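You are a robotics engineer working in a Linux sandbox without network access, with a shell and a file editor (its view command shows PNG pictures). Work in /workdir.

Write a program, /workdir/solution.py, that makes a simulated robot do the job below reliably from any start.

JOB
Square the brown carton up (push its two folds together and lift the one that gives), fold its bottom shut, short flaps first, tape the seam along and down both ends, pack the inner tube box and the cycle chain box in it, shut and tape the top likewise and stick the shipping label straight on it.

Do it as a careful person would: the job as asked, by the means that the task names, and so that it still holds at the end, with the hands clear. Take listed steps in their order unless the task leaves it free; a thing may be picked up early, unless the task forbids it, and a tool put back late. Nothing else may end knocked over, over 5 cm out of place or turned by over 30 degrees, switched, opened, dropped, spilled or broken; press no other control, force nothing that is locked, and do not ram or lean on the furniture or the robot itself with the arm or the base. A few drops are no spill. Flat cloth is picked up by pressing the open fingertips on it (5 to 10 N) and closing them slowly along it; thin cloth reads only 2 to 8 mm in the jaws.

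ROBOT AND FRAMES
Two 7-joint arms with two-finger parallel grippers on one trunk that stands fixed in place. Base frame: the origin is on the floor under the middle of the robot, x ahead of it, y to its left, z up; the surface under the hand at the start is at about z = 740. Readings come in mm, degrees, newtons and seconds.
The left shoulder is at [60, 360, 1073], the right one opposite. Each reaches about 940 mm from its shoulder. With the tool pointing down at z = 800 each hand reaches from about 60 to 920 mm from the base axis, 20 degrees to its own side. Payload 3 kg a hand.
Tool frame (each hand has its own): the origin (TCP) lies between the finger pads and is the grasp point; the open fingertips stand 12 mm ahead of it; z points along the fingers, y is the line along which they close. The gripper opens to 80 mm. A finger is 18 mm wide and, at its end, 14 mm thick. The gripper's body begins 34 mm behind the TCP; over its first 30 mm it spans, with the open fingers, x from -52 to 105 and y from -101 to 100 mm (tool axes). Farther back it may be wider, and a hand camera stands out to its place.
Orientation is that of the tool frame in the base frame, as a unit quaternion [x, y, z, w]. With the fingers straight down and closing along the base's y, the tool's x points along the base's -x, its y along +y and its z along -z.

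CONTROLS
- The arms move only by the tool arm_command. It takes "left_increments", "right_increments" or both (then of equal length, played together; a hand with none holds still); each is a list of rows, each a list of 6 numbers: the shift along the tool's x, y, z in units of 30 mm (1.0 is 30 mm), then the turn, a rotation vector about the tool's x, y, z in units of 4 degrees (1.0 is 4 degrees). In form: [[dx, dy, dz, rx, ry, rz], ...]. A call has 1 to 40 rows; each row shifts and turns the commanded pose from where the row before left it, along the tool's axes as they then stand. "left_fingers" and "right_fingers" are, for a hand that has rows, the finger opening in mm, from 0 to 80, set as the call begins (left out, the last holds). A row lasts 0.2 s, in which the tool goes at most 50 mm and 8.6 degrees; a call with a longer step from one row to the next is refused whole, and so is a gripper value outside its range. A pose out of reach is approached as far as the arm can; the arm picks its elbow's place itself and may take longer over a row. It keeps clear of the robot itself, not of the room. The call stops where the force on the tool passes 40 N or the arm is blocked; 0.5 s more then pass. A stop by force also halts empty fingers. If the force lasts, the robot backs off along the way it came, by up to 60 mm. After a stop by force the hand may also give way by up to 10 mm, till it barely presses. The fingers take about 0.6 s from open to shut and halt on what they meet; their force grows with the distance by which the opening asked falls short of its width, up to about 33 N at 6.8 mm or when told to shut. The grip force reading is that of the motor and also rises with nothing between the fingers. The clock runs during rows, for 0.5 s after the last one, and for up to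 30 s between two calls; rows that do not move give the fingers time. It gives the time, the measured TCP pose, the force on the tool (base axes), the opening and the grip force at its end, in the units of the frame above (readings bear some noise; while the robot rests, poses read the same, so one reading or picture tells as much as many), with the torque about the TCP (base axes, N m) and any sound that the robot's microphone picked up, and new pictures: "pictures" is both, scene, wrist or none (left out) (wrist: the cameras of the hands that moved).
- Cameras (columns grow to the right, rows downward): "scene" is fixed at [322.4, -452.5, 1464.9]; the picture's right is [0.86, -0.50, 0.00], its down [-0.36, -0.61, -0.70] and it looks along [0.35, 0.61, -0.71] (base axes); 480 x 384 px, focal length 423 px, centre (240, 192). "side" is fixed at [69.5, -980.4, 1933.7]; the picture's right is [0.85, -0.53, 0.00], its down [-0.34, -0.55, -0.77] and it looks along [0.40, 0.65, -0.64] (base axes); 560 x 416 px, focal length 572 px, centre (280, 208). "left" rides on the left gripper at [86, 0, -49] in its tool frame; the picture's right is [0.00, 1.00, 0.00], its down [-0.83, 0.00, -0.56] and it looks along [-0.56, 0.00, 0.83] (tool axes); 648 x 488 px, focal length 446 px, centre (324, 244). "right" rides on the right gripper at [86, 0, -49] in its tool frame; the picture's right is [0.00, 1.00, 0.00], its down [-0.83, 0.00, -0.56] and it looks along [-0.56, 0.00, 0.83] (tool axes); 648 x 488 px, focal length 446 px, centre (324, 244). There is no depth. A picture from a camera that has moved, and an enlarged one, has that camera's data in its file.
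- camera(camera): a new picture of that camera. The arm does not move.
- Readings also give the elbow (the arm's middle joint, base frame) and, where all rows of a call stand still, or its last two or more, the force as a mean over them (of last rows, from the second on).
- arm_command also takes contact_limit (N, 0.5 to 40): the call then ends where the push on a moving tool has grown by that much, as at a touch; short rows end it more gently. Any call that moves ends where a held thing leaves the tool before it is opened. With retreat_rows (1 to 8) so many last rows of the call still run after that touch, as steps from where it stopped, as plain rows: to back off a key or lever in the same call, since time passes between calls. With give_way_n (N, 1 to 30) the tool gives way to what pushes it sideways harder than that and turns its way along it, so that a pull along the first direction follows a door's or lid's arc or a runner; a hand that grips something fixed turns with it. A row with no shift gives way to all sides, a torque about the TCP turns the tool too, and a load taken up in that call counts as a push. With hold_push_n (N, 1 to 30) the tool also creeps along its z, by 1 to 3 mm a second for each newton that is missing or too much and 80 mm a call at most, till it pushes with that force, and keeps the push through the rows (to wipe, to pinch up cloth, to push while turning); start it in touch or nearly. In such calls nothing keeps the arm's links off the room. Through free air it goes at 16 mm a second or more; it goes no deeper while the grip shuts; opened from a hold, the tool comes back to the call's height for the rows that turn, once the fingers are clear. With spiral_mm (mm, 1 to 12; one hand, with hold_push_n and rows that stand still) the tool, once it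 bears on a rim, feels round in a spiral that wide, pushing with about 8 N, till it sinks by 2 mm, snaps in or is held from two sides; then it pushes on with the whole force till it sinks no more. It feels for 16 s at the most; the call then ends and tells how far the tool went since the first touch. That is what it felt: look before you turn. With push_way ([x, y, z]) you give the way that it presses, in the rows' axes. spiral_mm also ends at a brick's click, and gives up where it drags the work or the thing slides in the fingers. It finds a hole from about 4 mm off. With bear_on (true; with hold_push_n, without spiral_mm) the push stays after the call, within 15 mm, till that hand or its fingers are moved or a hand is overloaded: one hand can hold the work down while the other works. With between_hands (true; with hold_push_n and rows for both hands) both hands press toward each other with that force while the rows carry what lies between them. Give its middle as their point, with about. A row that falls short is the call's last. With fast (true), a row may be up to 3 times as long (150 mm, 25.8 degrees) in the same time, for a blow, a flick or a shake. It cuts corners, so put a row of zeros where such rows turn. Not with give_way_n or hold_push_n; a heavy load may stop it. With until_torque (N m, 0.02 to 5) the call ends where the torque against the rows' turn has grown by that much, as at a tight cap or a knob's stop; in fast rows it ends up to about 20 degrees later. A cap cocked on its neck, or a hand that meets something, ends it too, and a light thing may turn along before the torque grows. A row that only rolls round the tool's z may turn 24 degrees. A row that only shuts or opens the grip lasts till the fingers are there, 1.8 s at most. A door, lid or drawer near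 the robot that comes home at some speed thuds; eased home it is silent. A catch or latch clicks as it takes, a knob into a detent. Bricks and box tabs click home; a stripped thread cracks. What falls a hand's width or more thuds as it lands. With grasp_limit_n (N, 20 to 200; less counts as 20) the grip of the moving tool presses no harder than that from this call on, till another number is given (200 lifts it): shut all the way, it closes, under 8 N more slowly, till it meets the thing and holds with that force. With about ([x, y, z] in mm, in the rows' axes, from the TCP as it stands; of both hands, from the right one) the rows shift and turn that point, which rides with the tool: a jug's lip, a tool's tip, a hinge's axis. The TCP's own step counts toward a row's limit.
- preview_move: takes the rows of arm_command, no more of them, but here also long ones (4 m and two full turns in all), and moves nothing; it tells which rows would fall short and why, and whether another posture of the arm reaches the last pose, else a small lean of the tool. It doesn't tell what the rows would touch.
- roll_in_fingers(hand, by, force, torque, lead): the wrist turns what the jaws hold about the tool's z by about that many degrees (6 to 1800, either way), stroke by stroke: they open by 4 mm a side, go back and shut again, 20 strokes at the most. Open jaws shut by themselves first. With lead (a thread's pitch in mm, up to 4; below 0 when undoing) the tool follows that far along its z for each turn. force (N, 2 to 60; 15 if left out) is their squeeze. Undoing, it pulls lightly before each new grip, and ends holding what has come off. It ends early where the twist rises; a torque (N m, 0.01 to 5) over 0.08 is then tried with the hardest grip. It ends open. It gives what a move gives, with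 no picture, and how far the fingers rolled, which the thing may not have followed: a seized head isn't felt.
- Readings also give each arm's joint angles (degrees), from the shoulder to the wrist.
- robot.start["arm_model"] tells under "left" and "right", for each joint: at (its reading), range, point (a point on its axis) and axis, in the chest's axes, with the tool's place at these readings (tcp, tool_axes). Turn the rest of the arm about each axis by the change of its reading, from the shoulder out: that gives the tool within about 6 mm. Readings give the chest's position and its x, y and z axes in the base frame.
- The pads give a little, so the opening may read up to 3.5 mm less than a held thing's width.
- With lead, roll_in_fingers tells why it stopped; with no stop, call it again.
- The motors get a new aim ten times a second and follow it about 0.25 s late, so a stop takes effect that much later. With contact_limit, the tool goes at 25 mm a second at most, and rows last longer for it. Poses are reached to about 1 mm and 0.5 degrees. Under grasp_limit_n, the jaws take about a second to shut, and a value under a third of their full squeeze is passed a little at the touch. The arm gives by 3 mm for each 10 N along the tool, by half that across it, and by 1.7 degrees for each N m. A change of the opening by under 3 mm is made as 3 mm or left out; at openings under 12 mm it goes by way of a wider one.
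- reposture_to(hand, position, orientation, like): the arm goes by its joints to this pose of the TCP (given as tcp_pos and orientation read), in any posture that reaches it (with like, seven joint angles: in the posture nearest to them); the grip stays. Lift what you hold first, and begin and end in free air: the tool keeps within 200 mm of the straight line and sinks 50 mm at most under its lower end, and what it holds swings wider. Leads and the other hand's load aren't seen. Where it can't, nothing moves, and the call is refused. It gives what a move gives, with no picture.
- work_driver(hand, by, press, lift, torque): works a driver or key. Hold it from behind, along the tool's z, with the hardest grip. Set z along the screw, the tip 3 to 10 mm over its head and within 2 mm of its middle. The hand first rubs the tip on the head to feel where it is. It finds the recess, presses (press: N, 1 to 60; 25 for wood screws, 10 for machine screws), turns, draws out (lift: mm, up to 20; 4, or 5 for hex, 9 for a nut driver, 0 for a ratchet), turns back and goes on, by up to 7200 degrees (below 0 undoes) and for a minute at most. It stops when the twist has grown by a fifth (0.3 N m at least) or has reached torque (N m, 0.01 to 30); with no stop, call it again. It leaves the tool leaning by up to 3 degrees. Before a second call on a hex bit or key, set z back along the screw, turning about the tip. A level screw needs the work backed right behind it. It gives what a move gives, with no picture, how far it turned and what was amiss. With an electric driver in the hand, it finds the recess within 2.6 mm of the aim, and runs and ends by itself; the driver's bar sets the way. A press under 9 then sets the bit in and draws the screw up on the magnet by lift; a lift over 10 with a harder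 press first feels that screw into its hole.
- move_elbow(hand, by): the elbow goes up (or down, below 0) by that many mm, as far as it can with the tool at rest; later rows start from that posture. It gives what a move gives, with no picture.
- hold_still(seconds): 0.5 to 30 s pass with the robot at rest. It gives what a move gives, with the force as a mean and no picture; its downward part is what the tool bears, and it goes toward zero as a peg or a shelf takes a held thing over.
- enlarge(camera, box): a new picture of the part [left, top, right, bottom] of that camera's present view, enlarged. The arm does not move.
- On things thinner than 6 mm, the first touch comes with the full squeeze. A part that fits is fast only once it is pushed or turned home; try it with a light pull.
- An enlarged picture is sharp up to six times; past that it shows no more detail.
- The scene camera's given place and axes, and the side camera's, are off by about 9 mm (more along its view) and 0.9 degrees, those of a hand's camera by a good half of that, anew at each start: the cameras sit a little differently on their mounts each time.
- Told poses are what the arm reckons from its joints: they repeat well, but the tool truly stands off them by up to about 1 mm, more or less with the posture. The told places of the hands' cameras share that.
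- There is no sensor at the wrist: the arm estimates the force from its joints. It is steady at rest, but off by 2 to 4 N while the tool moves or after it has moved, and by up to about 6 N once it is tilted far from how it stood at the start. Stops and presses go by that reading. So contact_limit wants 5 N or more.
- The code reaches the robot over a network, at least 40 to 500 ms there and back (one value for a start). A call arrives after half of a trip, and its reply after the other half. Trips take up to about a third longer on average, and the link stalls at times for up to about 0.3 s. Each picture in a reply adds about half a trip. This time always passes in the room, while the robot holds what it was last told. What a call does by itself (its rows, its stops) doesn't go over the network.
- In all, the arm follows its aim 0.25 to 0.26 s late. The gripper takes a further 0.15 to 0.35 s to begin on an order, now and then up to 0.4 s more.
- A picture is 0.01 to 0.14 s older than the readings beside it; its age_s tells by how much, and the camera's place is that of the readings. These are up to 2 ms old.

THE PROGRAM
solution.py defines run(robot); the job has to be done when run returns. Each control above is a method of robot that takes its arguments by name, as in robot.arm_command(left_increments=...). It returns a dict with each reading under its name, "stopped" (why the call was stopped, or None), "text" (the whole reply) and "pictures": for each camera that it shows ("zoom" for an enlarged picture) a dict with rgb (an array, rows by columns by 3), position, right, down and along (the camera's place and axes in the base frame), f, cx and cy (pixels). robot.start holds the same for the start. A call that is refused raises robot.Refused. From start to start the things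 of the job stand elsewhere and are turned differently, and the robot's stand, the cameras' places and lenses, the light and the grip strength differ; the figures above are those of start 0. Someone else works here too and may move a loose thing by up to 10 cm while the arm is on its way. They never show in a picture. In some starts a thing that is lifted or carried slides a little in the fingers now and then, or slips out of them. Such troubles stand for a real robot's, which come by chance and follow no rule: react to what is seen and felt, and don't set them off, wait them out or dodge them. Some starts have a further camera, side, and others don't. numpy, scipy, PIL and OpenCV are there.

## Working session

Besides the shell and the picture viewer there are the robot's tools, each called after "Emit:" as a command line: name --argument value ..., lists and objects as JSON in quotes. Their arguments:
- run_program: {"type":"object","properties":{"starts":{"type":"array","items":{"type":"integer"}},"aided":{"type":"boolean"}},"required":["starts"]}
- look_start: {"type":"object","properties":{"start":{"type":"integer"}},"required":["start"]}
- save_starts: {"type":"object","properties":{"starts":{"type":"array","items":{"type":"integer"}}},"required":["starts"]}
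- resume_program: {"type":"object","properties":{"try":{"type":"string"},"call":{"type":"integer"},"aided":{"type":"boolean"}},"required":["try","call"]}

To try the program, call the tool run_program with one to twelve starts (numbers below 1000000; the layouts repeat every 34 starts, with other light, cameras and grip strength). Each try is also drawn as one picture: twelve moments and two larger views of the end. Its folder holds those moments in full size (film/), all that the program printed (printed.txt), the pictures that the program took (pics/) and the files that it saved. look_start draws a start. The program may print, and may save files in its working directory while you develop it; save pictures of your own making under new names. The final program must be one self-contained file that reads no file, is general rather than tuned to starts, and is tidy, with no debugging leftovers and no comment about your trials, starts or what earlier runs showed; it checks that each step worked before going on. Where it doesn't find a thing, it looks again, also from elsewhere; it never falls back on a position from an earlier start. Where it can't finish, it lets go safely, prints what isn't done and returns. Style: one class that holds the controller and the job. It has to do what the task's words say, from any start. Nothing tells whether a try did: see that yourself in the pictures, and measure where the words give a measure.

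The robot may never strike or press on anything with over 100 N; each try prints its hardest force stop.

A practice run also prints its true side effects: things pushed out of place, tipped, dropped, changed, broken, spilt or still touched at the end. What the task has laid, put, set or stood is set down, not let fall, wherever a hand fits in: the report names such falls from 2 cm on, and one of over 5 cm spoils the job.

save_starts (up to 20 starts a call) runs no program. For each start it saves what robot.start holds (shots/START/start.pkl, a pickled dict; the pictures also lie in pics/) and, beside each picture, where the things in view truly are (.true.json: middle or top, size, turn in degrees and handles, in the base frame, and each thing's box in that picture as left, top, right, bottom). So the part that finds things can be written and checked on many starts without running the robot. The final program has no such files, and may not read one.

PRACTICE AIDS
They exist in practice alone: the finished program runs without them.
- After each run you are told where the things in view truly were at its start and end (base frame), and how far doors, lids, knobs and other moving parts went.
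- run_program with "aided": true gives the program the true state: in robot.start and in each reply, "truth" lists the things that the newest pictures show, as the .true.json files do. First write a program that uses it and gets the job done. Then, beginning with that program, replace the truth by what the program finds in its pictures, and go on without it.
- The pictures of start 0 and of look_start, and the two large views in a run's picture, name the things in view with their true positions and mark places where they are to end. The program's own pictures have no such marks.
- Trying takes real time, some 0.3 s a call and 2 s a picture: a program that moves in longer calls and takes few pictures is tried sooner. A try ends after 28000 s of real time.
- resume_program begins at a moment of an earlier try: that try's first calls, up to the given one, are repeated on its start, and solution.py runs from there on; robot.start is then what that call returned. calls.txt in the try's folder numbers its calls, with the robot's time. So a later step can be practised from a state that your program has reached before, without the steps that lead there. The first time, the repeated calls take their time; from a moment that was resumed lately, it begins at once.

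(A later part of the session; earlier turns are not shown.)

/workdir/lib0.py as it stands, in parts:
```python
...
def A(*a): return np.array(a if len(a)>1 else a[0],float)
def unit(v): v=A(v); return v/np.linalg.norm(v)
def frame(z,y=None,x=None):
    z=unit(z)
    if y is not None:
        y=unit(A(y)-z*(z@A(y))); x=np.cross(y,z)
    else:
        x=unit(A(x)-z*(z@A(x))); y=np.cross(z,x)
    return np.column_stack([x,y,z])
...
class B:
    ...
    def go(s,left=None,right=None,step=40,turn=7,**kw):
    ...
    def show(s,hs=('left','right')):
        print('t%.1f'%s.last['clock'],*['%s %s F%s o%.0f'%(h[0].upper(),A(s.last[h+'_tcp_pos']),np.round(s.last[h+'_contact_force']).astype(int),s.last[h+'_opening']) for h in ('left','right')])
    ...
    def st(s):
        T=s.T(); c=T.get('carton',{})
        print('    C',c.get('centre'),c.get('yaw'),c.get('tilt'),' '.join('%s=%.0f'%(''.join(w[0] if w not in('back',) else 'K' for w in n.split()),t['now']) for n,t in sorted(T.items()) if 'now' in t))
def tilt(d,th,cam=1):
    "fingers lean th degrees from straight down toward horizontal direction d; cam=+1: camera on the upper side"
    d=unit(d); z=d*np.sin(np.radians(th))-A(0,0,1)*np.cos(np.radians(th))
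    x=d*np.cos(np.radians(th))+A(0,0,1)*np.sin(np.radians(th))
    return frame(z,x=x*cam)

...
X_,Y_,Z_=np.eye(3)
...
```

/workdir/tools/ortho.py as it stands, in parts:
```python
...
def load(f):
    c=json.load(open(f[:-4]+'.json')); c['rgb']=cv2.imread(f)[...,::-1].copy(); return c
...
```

```bash
cd /workdir; echo ------; cat lib0.py; echo ------; cat kin.py; ls runs
```

```text
------
import numpy as np, cv2, pickle
from scipy.spatial.transform import Rotation as Rot
from PIL import Image
np.set_printoptions(precision=1, suppress=True, linewidth=160)
def A(*a): return np.array(a if len(a)>1 else a[0],float)
def unit(v): v=A(v); return v/np.linalg.norm(v)
def frame(z,y=None,x=None):
    z=unit(z)
    if y is not None:
        y=unit(A(y)-z*(z@A(y))); x=np.cross(y,z)
    else:
        x=unit(A(x)-z*(z@A(x))); y=np.cross(z,x)
    return np.column_stack([x,y,z])
def rot(ax,deg): return Rot.from_rotvec(unit(ax)*np.radians(deg)).as_matrix()
class B:
    def __init__(s,robot):
        s.r=robot; s.last=robot.start; s.n=0; s.cmd={h:s.pose(h) for h in ('left','right')}; s.quiet=False
    def pose(s,h):
        return A(s.last[h+'_tcp_pos']),Rot.from_quat(s.last[h+'_orientation']).as_matrix()
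    def rows(s,h,way,step=40,turn=7):
        p,R=s.cmd[h]; out=[]
        for q,Q in way:
            q=A(q); Q=R if Q is None else Q
            w=Rot.from_matrix(R.T@Q).as_rotvec()
            n=max(1,int(np.ceil(max(np.linalg.norm(q-p)/step,np.degrees(np.linalg.norm(w))/turn))))
            for i in range(n):
                Ri=R@Rot.from_rotvec(w*i/n).as_matrix()
                out.append(list(Ri.T@(q-p)/n/30)+list(np.degrees(w)/n/4))
            p,R=q,Q
        s.cmd[h]=(p,R)
        return [[float(x) for x in r] for r in out]
    def go(s,left=None,right=None,step=40,turn=7,**kw):
        rows={h:s.rows(h,w,step,turn) for h,w in (('left',left),('right',right)) if w is not None}
        n=max(map(len,rows.values()))
        for h in rows: rows[h]+=[[0]*6]*(n-len(rows[h]))
        for i in range(0,n,40):
            s.last=s.r.arm_command(**{h+'_increments':rows[h][i:i+40] for h in rows},**kw)
            if s.last['stopped']:
                print('STOP',s.last['stopped'][:90]); s.cmd={h:s.pose(h) for h in ('left','right')}; break
        if not s.quiet: s.show(rows)
        return s.last
    def show(s,hs=('left','right')):
        print('t%.1f'%s.last['clock'],*['%s %s F%s o%.0f'%(h[0].upper(),A(s.last[h+'_tcp_pos']),np.round(s.last[h+'_contact_force']).astype(int),s.last[h+'_opening']) for h in ('left','right')])
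    def look(s,h,eye,at,up=(0,0,1)):
        al=unit(A(at)-A(eye)); right=unit(np.cross(al,A(up))); down=np.cross(al,right)
        C=np.column_stack([right,down,al]); T=np.column_stack([[0,1,0],[-.8278,0,-.5611],[-.5611,0,.8278]])
        R=C@T.T
        return A(eye)-R@A(86,0,-49),R
    def T(s):
        return {t['name'].replace('brown carton ','').replace('brown carton','carton'):t for t in s.last.get('truth',[])}
    def st(s):
        T=s.T(); c=T.get('carton',{})
        print('    C',c.get('centre'),c.get('yaw'),c.get('tilt'),' '.join('%s=%.0f'%(''.join(w[0] if w not in('back',) else 'K' for w in n.split()),t['now']) for n,t in sorted(T.items()) if 'now' in t))
def tilt(d,th,cam=1):
    "fingers lean th degrees from straight down toward horizontal direction d; cam=+1: camera on the upper side"
    d=unit(d); z=d*np.sin(np.radians(th))-A(0,0,1)*np.cos(np.radians(th))
    x=d*np.cos(np.radians(th))+A(0,0,1)*np.sin(np.radians(th))
    return frame(z,x=x*cam)

def _pic(s,cam):
    r=s.r.camera(camera=cam)
    if 'truth' in r: s.last=dict(s.last,truth=r['truth'])
    return r['pictures'][cam]
B.pic=_pic
X_,Y_,Z_=np.eye(3)
def gunpose(roller,beta,s=-X_,grip=(-179,-33,0)):
    "tool pose with the roller centre at roller, travel s, handle tilted back by beta"
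    h=-s*np.sin(np.radians(beta))+Z_*np.cos(np.radians(beta))
    R=frame(np.cross(s,Z_),x=h)
    return A(roller)-R@A(grip),R
------
import numpy as np
from scipy.spatial.transform import Rotation as Rot
class Arm:
    def __init__(s,start,h):
        m=start['arm_model'][h]; c=np.array(start['chest position'])
        s.at=np.array(m['at']); s.rng=np.array(m['range']); s.P=np.array(m['point'])+c; s.W=np.array(m['axis']); s.W/=np.linalg.norm(s.W,axis=1)[:,None]
        s.tcp=np.array(m['tcp'])+c; s.R=Rot.from_matrix(np.array(m['tool_axes']).T).as_matrix()
    def fk(s,q):
        q=np.atleast_2d(q); n=len(q); R=np.tile(np.eye(3),(n,1,1)); t=np.zeros((n,3)); P=[];W=[]
        for j in range(7):
            P.append(R@s.P[j]+t); W.append(R@s.W[j])
            Rj=Rot.from_rotvec(np.radians(q[:,j]-s.at[j])[:,None]*s.W[j]).as_matrix()
            R=R@Rj; t=P[-1]-R@s.P[j]
        return R@s.tcp+t,R@s.R,np.stack(P,1),np.stack(W,1)
    def ik(s,p,R,q0,it=40,bias=0.15):
        p=np.atleast_2d(p); q=np.tile(q0,(len(p),1)).astype(float) if np.ndim(q0)==1 else q0.copy()
        mid=s.rng.mean(1); half=(s.rng[:,1]-s.rng[:,0])/2
        for i in range(it):
            t,Rt,P,W=s.fk(q)
            e=np.concatenate([(p-t)/300,Rot.from_matrix(R@Rt.transpose(0,2,1)).as_rotvec()],1)
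            J=np.concatenate([np.cross(W,t[:,None]-P)/300,W],2).transpose(0,2,1)
            Ji=J.transpose(0,2,1)@np.linalg.inv(J@J.transpose(0,2,1)+2e-3*np.eye(6))
            g=-bias*((q-mid)/half)**7*(i<it-6)
            d=(Ji@(e-(J@g[...,None])[...,0])[...,None])[...,0]+g
            d*=np.minimum(1,.4/np.abs(d).max(1).clip(1e-9))[:,None]
            q=np.clip(q+np.degrees(d),s.rng[:,0],s.rng[:,1])
        return q,np.linalg.norm(e,axis=1)*300
003_start0
004_start0
005_start0
006_start0
007_start0
008_start0
009_start9
010_start9
011_start9
012_start0
013_start0
014_start9
015_start9
```

```bash
cd /workdir; cat solution.py | sed -n '/^def run/,$p'; cat runs/015_start9/calls.txt | cut -c1-200 | tail -50; cat tools/m.py tools/last.sh
```

```text
def run(robot):
    b=B(robot); b.quiet=True
    pr,RR=b.cmd['right']; pr=A(651,0.5,972)
    RL=tilt(X_,20,-1)
    def poses(ph,ph0=62.7):
        d=150*A(np.cos(np.radians(ph))-np.cos(np.radians(ph0)),np.sin(np.radians(ph))-np.sin(np.radians(ph0)),0)
        return A(565,137,974)+d*A(.6,.5,0),pr-d*A(.4,.5,0)
    l,r=poses(62.7)
    b.go(left=[(l+A(-60,60,90),RL),(l+Z_*50,RL)],right=[(pr,RR)],left_fingers=60)
    b.go(left=[(l,RL)],step=10); b.go(left=[(l,RL)]*4,left_fingers=0); b.show(); b.st()
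    cur=62.7
    def to(ph):
        nonlocal cur
        w=[poses(a) for a in np.linspace(cur,ph,int(abs(ph-cur)/4)+2)[1:]]; cur=ph
        b.go(left=[(l,RL) for l,r in w],right=[(r,RR) for l,r in w])
    def ang():
        t=b.T(); return t['left wall']['now'] if 'left wall' in t else 180-t['back wall']['now']
    for top,back in ((90,75),(110,85),(125,90),(138,95)):
        to(top); b.show(); a=ang(); to(back)
        b.go(left=[b.cmd['left']]*3,left_fingers=50); print('  top',top,a,'rest',ang()); b.last=robot.hold_still(seconds=4); print('   later',ang())
        if top<138: b.go(left=[b.cmd['left']]*4,left_fingers=0)
    b.go(right=[b.cmd['right']]*3,right_fingers=50); b.st()
    b.go(left=[(b.cmd['left'][0]+Z_*60,None)],right=[(b.cmd['right'][0]+Z_*60,None)],step=15); b.pic('side'); b.st()
    print([ (n,t['centre'],t['pivot']) for n,t in b.T().items() if 'pivot' in t and 'top' not in n])
9 16.2 s arm_command
10 17.7 s arm_command
11 19.1 s arm_command
12 20.7 s arm_command
13 22.3 s arm_command
14 23.9 s arm_command
15 25.4 s arm_command
16 26.8 s arm_command
17 28.2 s arm_command
18 29.6 s arm_command
19 31.4 s arm_command
20 34.1 s arm_command
21 34.4 s camera
22 40.3 s hold_still
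23 41.9 s arm_command
24 46.5 s arm_command
25 46.8 s camera
26 50.6 s arm_command
27 52.4 s arm_command
28 54.4 s arm_command
29 59.9 s arm_command
30 60.2 s camera
31 64.2 s arm_command
32 65.8 s arm_command
33 66.1 s camera
34 68.7 s arm_command
35 70.5 s arm_command
36 72.9 s arm_command
37 75.1 s arm_command
38 76.7 s arm_command
39 80.0 s arm_command
40 84.8 s hold_still
41 87.2 s arm_command
42 89.8 s arm_command
43 92.0 s arm_command
44 94.8 s arm_command
45 99.7 s hold_still
46 102.1 s arm_command
47 105.2 s arm_command
48 107.8 s arm_command
49 110.6 s arm_command
50 115.4 s hold_still
51 117.6 s arm_command
52 121.0 s arm_command
53 124.0 s arm_command
54 125.8 s arm_command
55 130.6 s hold_still
56 134.1 s arm_command
57 135.8 s arm_command
58 136.1 s camera
import sys
from PIL import Image,ImageDraw
# m.py out cols width files...
out,n,w=sys.argv[1],int(sys.argv[2]),int(sys.argv[3]); fs=sys.argv[4:]
ims=[]
for f in fs:
    im=Image.open(f).convert('RGB'); im=im.resize((w,int(im.height*w/im.width)),Image.LANCZOS); ImageDraw.Draw(im).text((4,4),'/'.join(f.split('/')[-3::2])[:-4],fill=(255,255,0)); ims.append(im)
h=max(i.height for i in ims)
M=Image.new('RGB',(w*min(n,len(ims)),h*((len(ims)+n-1)//n)))
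for i,im in enumerate(ims): M.paste(im,(w*(i%n),h*(i//n)))
M.save(out)
#!/bin/bash
# last.sh n cols width [glob]
d=$(ls -d runs/* | tail -1); python3 tools/m.py v/b.png $2 $3 $(ls $d/pics/*${4:-}.png | tail -$1); echo $d
```

View /workdir/start0/pics/000_side.png

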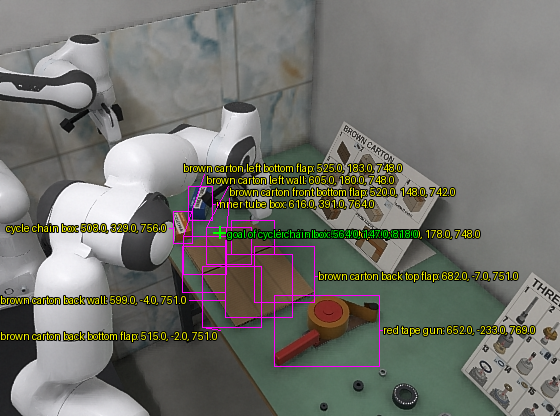

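```bash
cd /workdir; ls runs/015_start9 runs/015_start9/pics; tail -20 runs/015_start9/printed.txt | cut -c1-400; python3 - <<'E'
import pickle
s=pickle.load(open('shots/9/start.pkl','rb'))
print(s.keys())
import json
t=json.load(open([f for f in __import__('glob').glob('shots/9/pics/*side*.true.json')+__import__('glob').glob('shots/9/pics/*scene*.true.json')][0]))
for x in (t if isinstance(t,list) else t.get('things',t)): print(x)
E
```

```text
runs/015_start9:
calls.txt
film
film.png
pics
printed.txt
solution.py

runs/015_start9/pics:
048_side.json
048_side.png
082_side.json
082_side.png
t72.9 L [541.2 158.3 991.6] F[-2 -4  2] o2 R [651.2   1.4 970.6] F[1 0 4] o3
    C [644.0, 145.0, 861.0] 178.0 90 Kbf=-1 Ktf=-1 Kw=113 fbf=-8 ftf=3 lbf=0 ltf=-0 lw=67 rbf=1 rtf=0 rw=67
t75.1 L [501.1 166.7 991.6] F[ 2 -6  2] o2 R [677.6  -5.9 970.4] F[-1  4  4] o4
  top 90 93.8 rest 77.7
   later 77.6
t89.8 L [471.9 162.3 992.6] F[ 5 -4  5] o2 R [697.5  -1.2 970.4] F[-3  2  2] o3
  top 110 112.9 rest 87.2
   later 86.7
t105.2 L [451.  153.8 993.1] F[ 7 -3  6] o2 R [711.3   8.6 970.3] F[-5  2  3] o3
  top 125 125.8 rest 91.3
   later 91.0
t121.0 L [433.6 143.6 989.7] F[3 0 1] o0 R [723.1  16.  970.6] F[ 0 -4  4] o3
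  top 138 101.3 rest 74.0
   later 74.0
    C [657.0, 141.0, 861.0] 180.0 90 Kbf=-4 Ktf=1 Kw=106 fbf=-1 ftf=-0 lbf=0 ltf=-0 lw=74 rbf=0 rtf=0 rw=74
    C [657.0, 141.0, 861.0] 180.0 90 Kbf=-4 Ktf=1 Kw=106 fbf=-1 ftf=-0 lbf=0 ltf=-0 lw=74 rbf=0 rtf=0 rw=74
[('back bottom flap', [615.0, -10.0, 945.0], [615.0, -7.0, 907.0]), ('left bottom flap', [748.0, 66.0, 941.0], [748.0, 66.0, 903.0]), ('right bottom flap', [524.0, 68.0, 941.0], [524.0, 68.0, 903.0]), ('front bottom flap', [657.0, 142.0, 945.0], [657.0, 141.0, 907.0]), ('back wall', [615.0, -7.0, 861.0], [505.0, -4.0, 861.0]), ('left wall', [748.0, 66.0, 861.0], [725.0, -6.0, 861.0]), ('right wall
dict_keys(['stopped', 'text', 'clock', 'left_tcp_pos', 'left_orientation', 'left_contact_force', 'left_ft_torque', 'left_opening', 'left_finger_force', 'left_joint angles', 'left_elbow', 'right_tcp_pos', 'right_orientation', 'right_contact_force', 'right_ft_torque', 'right_opening', 'right_finger_force', 'right_joint angles', 'right_elbow', 'chest position', 'chest axes', 'pictures', 'arm_model'])
{'name': 'brown carton', 'centre': [578.0, 195.0, 742.0], 'size': [220.0, 91.0, 4.0], 'yaw': -90.0, 'tilt': 0, 'foot_top_z': [740.0, 743.0]}
{'name': 'inner tube box', 'centre': [561.0, 505.0, 764.0], 'size': [115.0, 52.0, 48.0], 'yaw': -116.0, 'tilt': 0, 'foot_top_z': [740.0, 788.0], 'box': [260, 155, 294, 192]}
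{'name': 'brown carton inside', 'top': [538.0, 195.0, 818.0], 'size': [208.0, 138.0], 'yaw': -90.0}
{'name': 'cycle chain box', 'centre': [463.0, 425.0, 756.0], 'size': [100.0, 54.0, 32.0], 'yaw': -95.0, 'tilt': 0, 'foot_top_z': [740.0, 772.0], 'box': [230, 173, 255, 205]}
{'name': 'shipping label', 'centre': [683.0, 435.0, 815.0], 'size': [76.0, 114.0, 0.0], 'yaw': -90.0, 'tilt': 0, 'foot_top_z': [814.0, 816.0], 'box': [292, 172, 331, 194]}
{'name': 'brown carton back bottom flap', 'centre': [494.0, 45.0, 751.0], 'handles': [[464.0, 10.0, 751.0]], 'moves': 'turns', 'axis': [0.0, -1.0, 0.0], 'pivot': [532.0, 45.0, 751.0], 'now': 0.0, 'shut_open': [90.0, 0.0], 'box': [203, 257, 247, 326]}
{'name': 'brown carton back wall', 'centre': [578.0, 45.0, 751.0], 'moves': 'turns', 'axis': [-1.0, 0.0, 0.0], 'pivot': [578.0, -65.0, 749.0], 'now': 178.0, 'shut_open': [90.0, 0.0], 'box': [230, 260, 278, 333]}
{'name': 'brown carton front bottom flap', 'centre': [494.0, 195.0, 742.0], 'handles': [[464.0, 231.0, 742.0]], 'moves': 'turns', 'axis': [0.0, 1.0, 0.0], 'pivot': [532.0, 195.0, 742.0], 'now': 0.0, 'shut_open': [90.0, 0.0], 'box': [222, 220, 246, 261]}
{'name': 'brown carton left bottom flap', 'centre': [498.0, 230.0, 748.0], 'handles': [[468.0, 206.0, 749.0]], 'moves': 'turns', 'axis': [0.0, -1.0, 0.03], 'pivot': [536.0, 230.0, 748.0], 'now': 0.0, 'shut_open': [90.0, 0.0], 'box': [223, 220, 258, 260]}
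{'name': 'brown carton left wall', 'centre': [578.0, 230.0, 748.0], 'moves': 'turns', 'axis': [-1.0, 0.0, 0.0], 'pivot': [578.0, 155.0, 749.0], 'now': 2.0, 'shut_open': [90.0, 0.0], 'box': [249, 222, 285, 264]}
{'name': 'brown carton back top flap', 'centre': [662.0, 45.0, 751.0], 'handles': [[692.0, 45.0, 751.0]], 'moves': 'turns', 'axis': [0.0, 1.0, 0.0], 'pivot': [624.0, 45.0, 751.0], 'now': 0.0, 'shut_open': [90.0, 0.0], 'box': [264, 266, 303, 336]}
{'name': 'brown carton front top flap', 'centre': [662.0, 195.0, 742.0], 'handles': [[692.0, 195.0, 742.0]], 'moves': 'turns', 'axis': [0.0, -1.0, 0.0], 'pivot': [624.0, 195.0, 742.0], 'now': 0.0, 'shut_open': [90.0, 0.0], 'box': [278, 231, 310, 287]}
{'name': 'red tape gun', 'centre': [602.0, -183.0, 769.0], 'size': [307.0, 125.0, 58.0], 'yaw': 5.0, 'tilt': 0, 'foot_top_z': [740.0, 798.0], 'handles': [[510.0, -208.0, 769.0]], 'box': [184, 343, 306, 402]}
{'name': 'brown carton left top flap', 'centre': [658.0, 230.0, 748.0], 'handles': [[688.0, 230.0, 748.0]], 'moves': 'turns', 'axis': [0.0, 1.0, -0.03], 'pivot': [620.0, 230.0, 748.0], 'now': 0.0, 'shut_open': [90.0, 0.0], 'box': [277, 227, 309, 268]}
```

```bash
cd /workdir; cat >> lib0.py <<'E'
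def flap_tcp(H,d,th,r,R,half=14):
    "TCP so that closed fingertips (tool R) touch the outer face of a flap hinged at H, folding toward d, at angle th, radius r"
    t=np.radians(th); e=d*np.sin(t)+Z_*np.cos(t); n=d*np.cos(t)-Z_*np.sin(t)
    nl=R.T@n; sup=(half-4)*abs(nl[1])+5*abs(nl[0])+8*nl[2]+4
    return H+r*e-(2+sup)*n
def _box(s):
    T=s.T(); f,k,l,r=[A(T[n+' bottom flap']['pivot']) for n in ('front','back','left','right')]
    return f,k,l,r
B.hinges=_box
E
cat lib0.py > solution.py; cat >> solution.py <<'E'
def run(robot):
    b=B(robot); b.quiet=True
    b.go(right=[b.cmd['right']]*3,right_fingers=50)
    b.go(left=[(b.cmd['left'][0]+Z_*70,None),(b.cmd['left'][0]+A(-50,200,130),None)],right=[(b.cmd['right'][0]+Z_*90,None)],step=25); b.pic('side'); b.st()
    f,k,l,r=b.hinges(); print(f,k,l,r)
    d=unit(l-r); R=frame(d-Z_,x=np.cross(d,Z_))
    H=r+R[:,0]*10
    b.go(right=[(flap_tcp(H,d,-15,45,R)+Z_*130,R),(flap_tcp(H,d,-15,45,R),R)],right_fingers=0,pictures='scene')
    for top in (30,60,90,110,130,145):
        a0=b.T()['right bottom flap']['now']
        b.go(right=[(flap_tcp(H,d,a,38,R),R) for a in np.arange(a0-10,top+1,8)]+[(flap_tcp(H,d,top,38,R),R)]*3,step=12); b.show(); b.st()
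        if top in (90,130): b.pic('side')
        b.go(right=[(flap_tcp(H,d,a,38,R),R) for a in np.arange(top,top*.55-25,-10)],step=12); b.show(); b.st()
    b.pic('side')
E
```

```text
(no output)
```

Emit:
resume_program --try "015_start9" --call 50 --aided true

```text
start 9: the program ran to its end; ended at 168 s after 19 calls; force stops 1, the hardest at 51 N; side effects: none; picture: runs/016_start9/film.png
truly, at the start (base frame, mm): brown carton middle [578.0, 195.0, 742.0], turned -90.0 degrees; inner tube box middle [561.0, 505.0, 764.0], turned -116.0 degrees; brown carton inside top [538.0, 195.0, 818.0], turned -90.0 degrees; cycle chain box middle [463.0, 425.0, 756.0], turned -95.0 degrees; shipping label middle [683.0, 435.0, 815.0], turned -90.0 degrees; brown carton back bottom flap middle [494.0, 45.0, 751.0], turned to 0.0 degrees (shut 90.0, open 0.0); brown carton back wall middle [578.0, 45.0, 751.0], turned to 178.0 degrees (shut 90.0, open 0.0); brown carton front bottom flap middle [494.0, 195.0, 742.0], turned to 0.0 degrees (shut 90.0, open 0.0); brown carton left bottom flap middle [498.0, 230.0, 748.0], turned to 0.0 degrees (shut 90.0, open 0.0); brown carton left wall middle [578.0, 230.0, 748.0], turned to 2.0 degrees (shut 90.0, open 0.0); brown carton back top flap middle [662.0, 45.0, 751.0], turned to 0.0 degrees (shut 90.0, open 0.0); brown carton front top flap middle [662.0, 195.0, 742.0], turned to 0.0 degrees (shut 90.0, open 0.0); red tape gun middle [602.0, -183.0, 769.0], turned 5.0 degrees; brown carton left top flap middle [658.0, 230.0, 748.0], turned to 0.0 degrees (shut 90.0, open 0.0)
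truly, at the end (base frame, mm): brown carton middle [702.0, 144.0, 861.0], turned -174.0 degrees; inner tube box middle [561.0, 505.0, 764.0], turned -116.0 degrees; brown carton inside top [710.0, 67.0, 901.0], turned -174.0 degrees; cycle chain box middle [463.0, 425.0, 756.0], turned -95.0 degrees; shipping label middle [683.0, 435.0, 815.0], turned -90.0 degrees; brown carton right bottom flap middle [582.0, 56.0, 941.0], turned to 1.1 degrees (shut 90.0, open 0.0); brown carton right wall middle [581.0, 56.0, 861.0], turned to 76.6 degrees (shut 90.0, open 0.0); brown carton right top flap middle [581.0, 56.0, 782.0], turned to 0.3 degrees (shut 90.0, open 0.0); brown carton back bottom flap middle [683.0, -12.0, 945.0], turned to -4.1 degrees (shut 90.0, open 0.0); brown carton back wall middle [683.0, -9.0, 861.0], turned to 103.4 degrees (shut 90.0, open 0.0); brown carton front bottom flap middle [702.0, 144.0, 945.0], turned to -1.3 degrees (shut 90.0, open 0.0); brown carton back top flap middle [683.0, -9.0, 778.0], turned to -0.3 degrees (shut 90.0, open 0.0); brown carton front top flap middle [702.0, 143.0, 778.0], turned to 1.0 degrees (shut 90.0, open 0.0); brown carton left bottom flap middle [804.0, 79.0, 941.0], turned to -0.0 degrees (shut 90.0, open 0.0); brown carton left wall middle [804.0, 79.0, 861.0], turned to 76.6 degrees (shut 90.0, open 0.0); red tape gun middle [602.0, -184.0, 769.0], turned 5.0 degrees
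truly, parts that move: brown carton back bottom flap turns from 90 (shut) to 0 (open) degrees: 0 at the start, -4.1 to 0.7 on the way, -4.1 at the end; brown carton back wall turns from 90 (shut) to 0 (open) degrees: 178 at the start, 54.2 to 178 on the way, 103.4 at the end; brown carton front bottom flap turns from 90 (shut) to 0 (open) degrees: 0 at the start, -10.1 to 0 on the way, -1.3 at the end; brown carton left bottom flap turns from 90 (shut) to 0 (open) degrees: 0 at the start, 0 to 0 on the way, -0 at the end; brown carton left wall turns from 90 (shut) to 0 (open) degrees: 2 at the start, 2 to 125.8 on the way, 76.6 at the end; brown carton back top flap turns from 90 (shut) to 0 (open) degrees: 0 at the start, -1.4 to 0.5 on the way, -0.3 at the end; brown carton front top flap turns from 90 (shut) to 0 (open) degrees: 0 at the start, -1.4 to 3 on the way, 1 at the end; brown carton left top flap turns from 90 (shut) to 0 (open) degrees: 0 at the start, -0.2 to 0 on the way, -0.2 at the end
1.0] -180.0 90 Kbf=-4 Ktf=0 Kw=93 fbf=-1 ftf=2 lbf=0 ltf=-0 lw=87 rbf=0 rtf=0 rw=87
[616. 147. 907.] [609.  -7. 907.] [724.  70. 903.] [501.  70. 903.]
t129.5 L [ 449.7  368.4 1120.4] F[2 0 0] o50 R [506.1  60.  941.6] F[ 0  2 -3] o0
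    C [651.0, 147.0, 861.0] -179.0 90 Kbf=-4 Ktf=0 Kw=99 fbf=-1 ftf=1 lbf=0 ltf=-0 lw=81 rbf=0 rtf=0 rw=81
t131.1 L [ 449.7  368.4 1120.4] F[2 0 0] o50 R [482.3  59.3 938.9] F[ 0  1 -3] o0
    C [651.0, 147.0, 861.0] -179.0 90 Kbf=-4 Ktf=0 Kw=99 fbf=-1 ftf=1 lbf=0 ltf=-0 lw=81 rbf=0 rtf=0 rw=81
t134.3 L [ 449.7  368.4 1120.5] F[2 0 0] o50 R [525.3  59.4 933.6] F[ 0  1 -2] o0
    C [673.0, 146.0, 861.0] -178.0 90 Kbf=-4 Ktf=0 Kw=103 fbf=-1 ftf=1 lbf=0 ltf=-0 lw=77 rbf=1 rtf=0 rw=77
t136.3 L [ 449.7  368.4 1120.4] F[ 1  0 -1] o50 R [489.7  59.7 941.4] F[ 2  2 -2] o0
    C [673.0, 146.0, 861.0] -178.0 90 Kbf=-4 Ktf=0 Kw=103 fbf=-1 ftf=1 lbf=0 lw=77 rbf=1 rtf=0 rw=77
t140.6 L [ 449.7  368.5 1120.4] F[1 0 0] o50 R [538.8  59.9 919.1] F[-2  1 -4] o0
    C [685.0, 146.0, 861.0] -177.0 90 Kbf=-4 Ktf=0 Kw=103 fbf=-1 ftf=1 lbf=0 ltf=-0 lw=77 rbf=1 rtf=0 rw=77
t143.2 L [ 449.8  368.4 1120.4] F[ 1  0 -1] o50 R [505.8  59.5 941.3] F[ 1  1 -3] o0
    C [685.0, 146.0, 861.0] -177.0 90 Kbf=-4 Ktf=0 Kw=103 fbf=-1 ftf=1 lbf=0 lw=77 rbf=1 rtf=0 rw=77
t148.1 L [ 449.6  368.4 1120.5] F[2 0 0] o50 R [542.9  60.  906.3] F[0 1 1] o0
    C [689.0, 145.0, 861.0] -177.0 90 Kbf=-4 Ktf=0 Kw=103 fbf=-1 ftf=1 lbf=0 ltf=-0 lw=77 rbf=5 rtf=0 rw=77
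t150.4 L [ 449.7  368.4 1120.4] F[1 0 0] o50 R [514.4  59.6 938.9] F[ 0  1 -2] o0
    C [691.0, 145.0, 861.0] -176.0 90 Kbf=-4 Ktf=0 Kw=103 fbf=-1 ftf=1 lbf=0 lw=77 rbf=1 rtf=0 rw=77
t156.1 L [ 449.   368.4 1120.7] F[2 1 0] o50 R [541.8  61.6 905.3] F[ 0  1 30] o0
    C [689.0, 146.0, 863.0] -176.0 90 Kbf=-4 Ktf=-0 Kw=103 fbf=-1 ftf=2 lbf=0 ltf=-0 lw=77 rbf=3 rtf=0 rw=77
t159.1 L [ 449.7  368.4 1120.4] F[2 1 0] o50 R [520.8  59.2 935.9] F[ 0  1 -3] o0
    C [691.0, 145.0, 861.0] -176.0 90 Kbf=-4 Ktf=0 Kw=103 fbf=-1 ftf=2 lbf=0 lw=77 rbf=1 rtf=0 rw=77
STOP stopped in row 24 (right hand): the force on the tool passed its limit at 51 N (the readin
t164.6 L [ 450.   368.3 1120.2] F[1 0 1] o50 R [541.4  62.5 902.4] F[ 0  3 -4] o10
    C [690.0, 146.0, 861.0] -176.0 90 Kbf=-4 Ktf=-1 Kw=103 fbf=-1 ftf=1 lbf=-0 ltf=-0 lw=77 rbf=1 rtf=0 rw=77
t167.6 L [ 449.6  368.2 1120.4] F[1 1 0] o50 R [522.5  60.  939.7] F[-1  1 -4] o0
    C [702.0, 144.0, 861.0] -174.0 90 Kbf=-4 Ktf=-0 Kw=103 fbf=-1 ftf=1 lbf=-0 lw=77 rbf=1 rtf=0 rw=77
```

```bash
cd /workdir; tools/last.sh 4 2 560; head -5 runs/016_start9/printed.txt
```

```text
runs/016_start9
    C [616.0, 147.0, 861.0] -180.0 90 Kbf=-4 Ktf=0 Kw=93 fbf=-1 ftf=2 lbf=0 ltf=-0 lw=87 rbf=0 rtf=0 rw=87
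[616. 147. 907.] [609.  -7. 907.] [724.  70. 903.] [501.  70. 903.]
t129.5 L [ 449.7  368.4 1120.4] F[2 0 0] o50 R [506.1  60.  941.6] F[ 0  2 -3] o0
    C [651.0, 147.0, 861.0] -179.0 90 Kbf=-4 Ktf=0 Kw=99 fbf=-1 ftf=1 lbf=0 ltf=-0 lw=81 rbf=0 rtf=0 rw=81
t131.1 L [ 449.7  368.4 1120.4] F[2 0 0] o50 R [482.3  59.3 938.9] F[ 0  1 -3] o0
```

View /workdir/v/b.png

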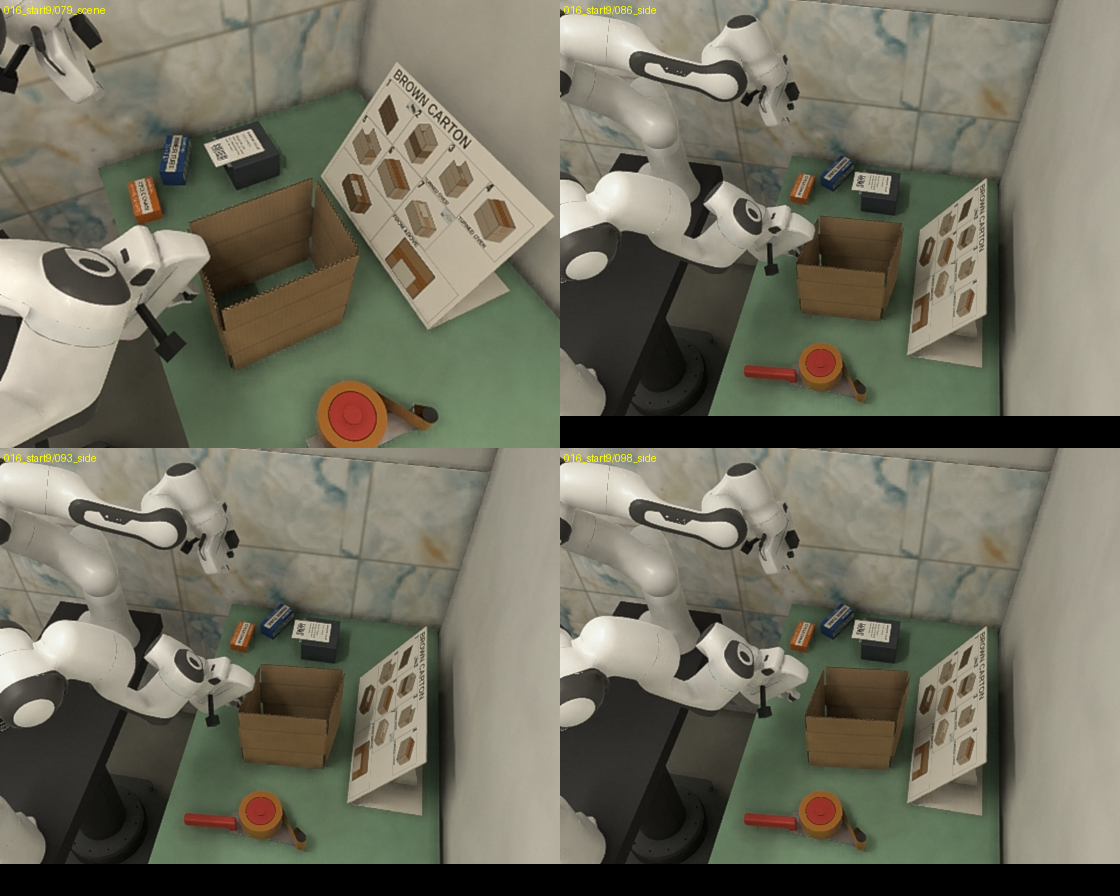

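```bash
cd /workdir; cat lib0.py > solution.py; cat >> solution.py <<'E'
def run(robot):
    b=B(robot); b.quiet=True
    b.go(right=[b.cmd['right']]*3,right_fingers=50)
    b.go(left=[(b.cmd['left'][0]+Z_*70,None)],right=[(b.cmd['right'][0]+Z_*90,None)],step=25); b.pic('side'); b.st()
    f,k,l,r=b.hinges(); d=unit(k-f); d=Y_*-1
    RL=tilt(d,25,1); RR=tilt(-d,25,1)
    RL=frame(RL[:,2],x=-d); RR=frame(RR[:,2],x=d)
    RL=tilt(d,50,1); RR=tilt(-d,50,1)
    def P(a,r=60): return (flap_tcp(f,d,a,r,RL),RL),(flap_tcp(k,-d,a,r,RR),RR)
    def arc(aa,r=60,**kw):
        w=[P(a,r) for a in aa]; b.go(left=[x[0] for x in w],right=[x[1] for x in w],step=15,**kw)
    L,R=P(-20)
    b.go(left=[(L[0]+A(0,60,120),RL)],right=[(R[0]+A(0,-60,120),RR)],left_fingers=0,right_fingers=0)
    b.go(left=[L],right=[R],step=20); b.show(); b.st()
    for top in (20,45,70,90):
        a0=b.T()['front bottom flap']['now']
        arc(list(np.arange(a0-10,top,8))+[top]*3,50); b.show(); b.st()
        if top==90: b.pic('side')
        arc(np.arange(top,top*.5-25,-10),50); b.show(); b.st()
    b.last=robot.hold_still(seconds=10); b.st()
    b.pic('side')
E
```

```text
(no output)
```

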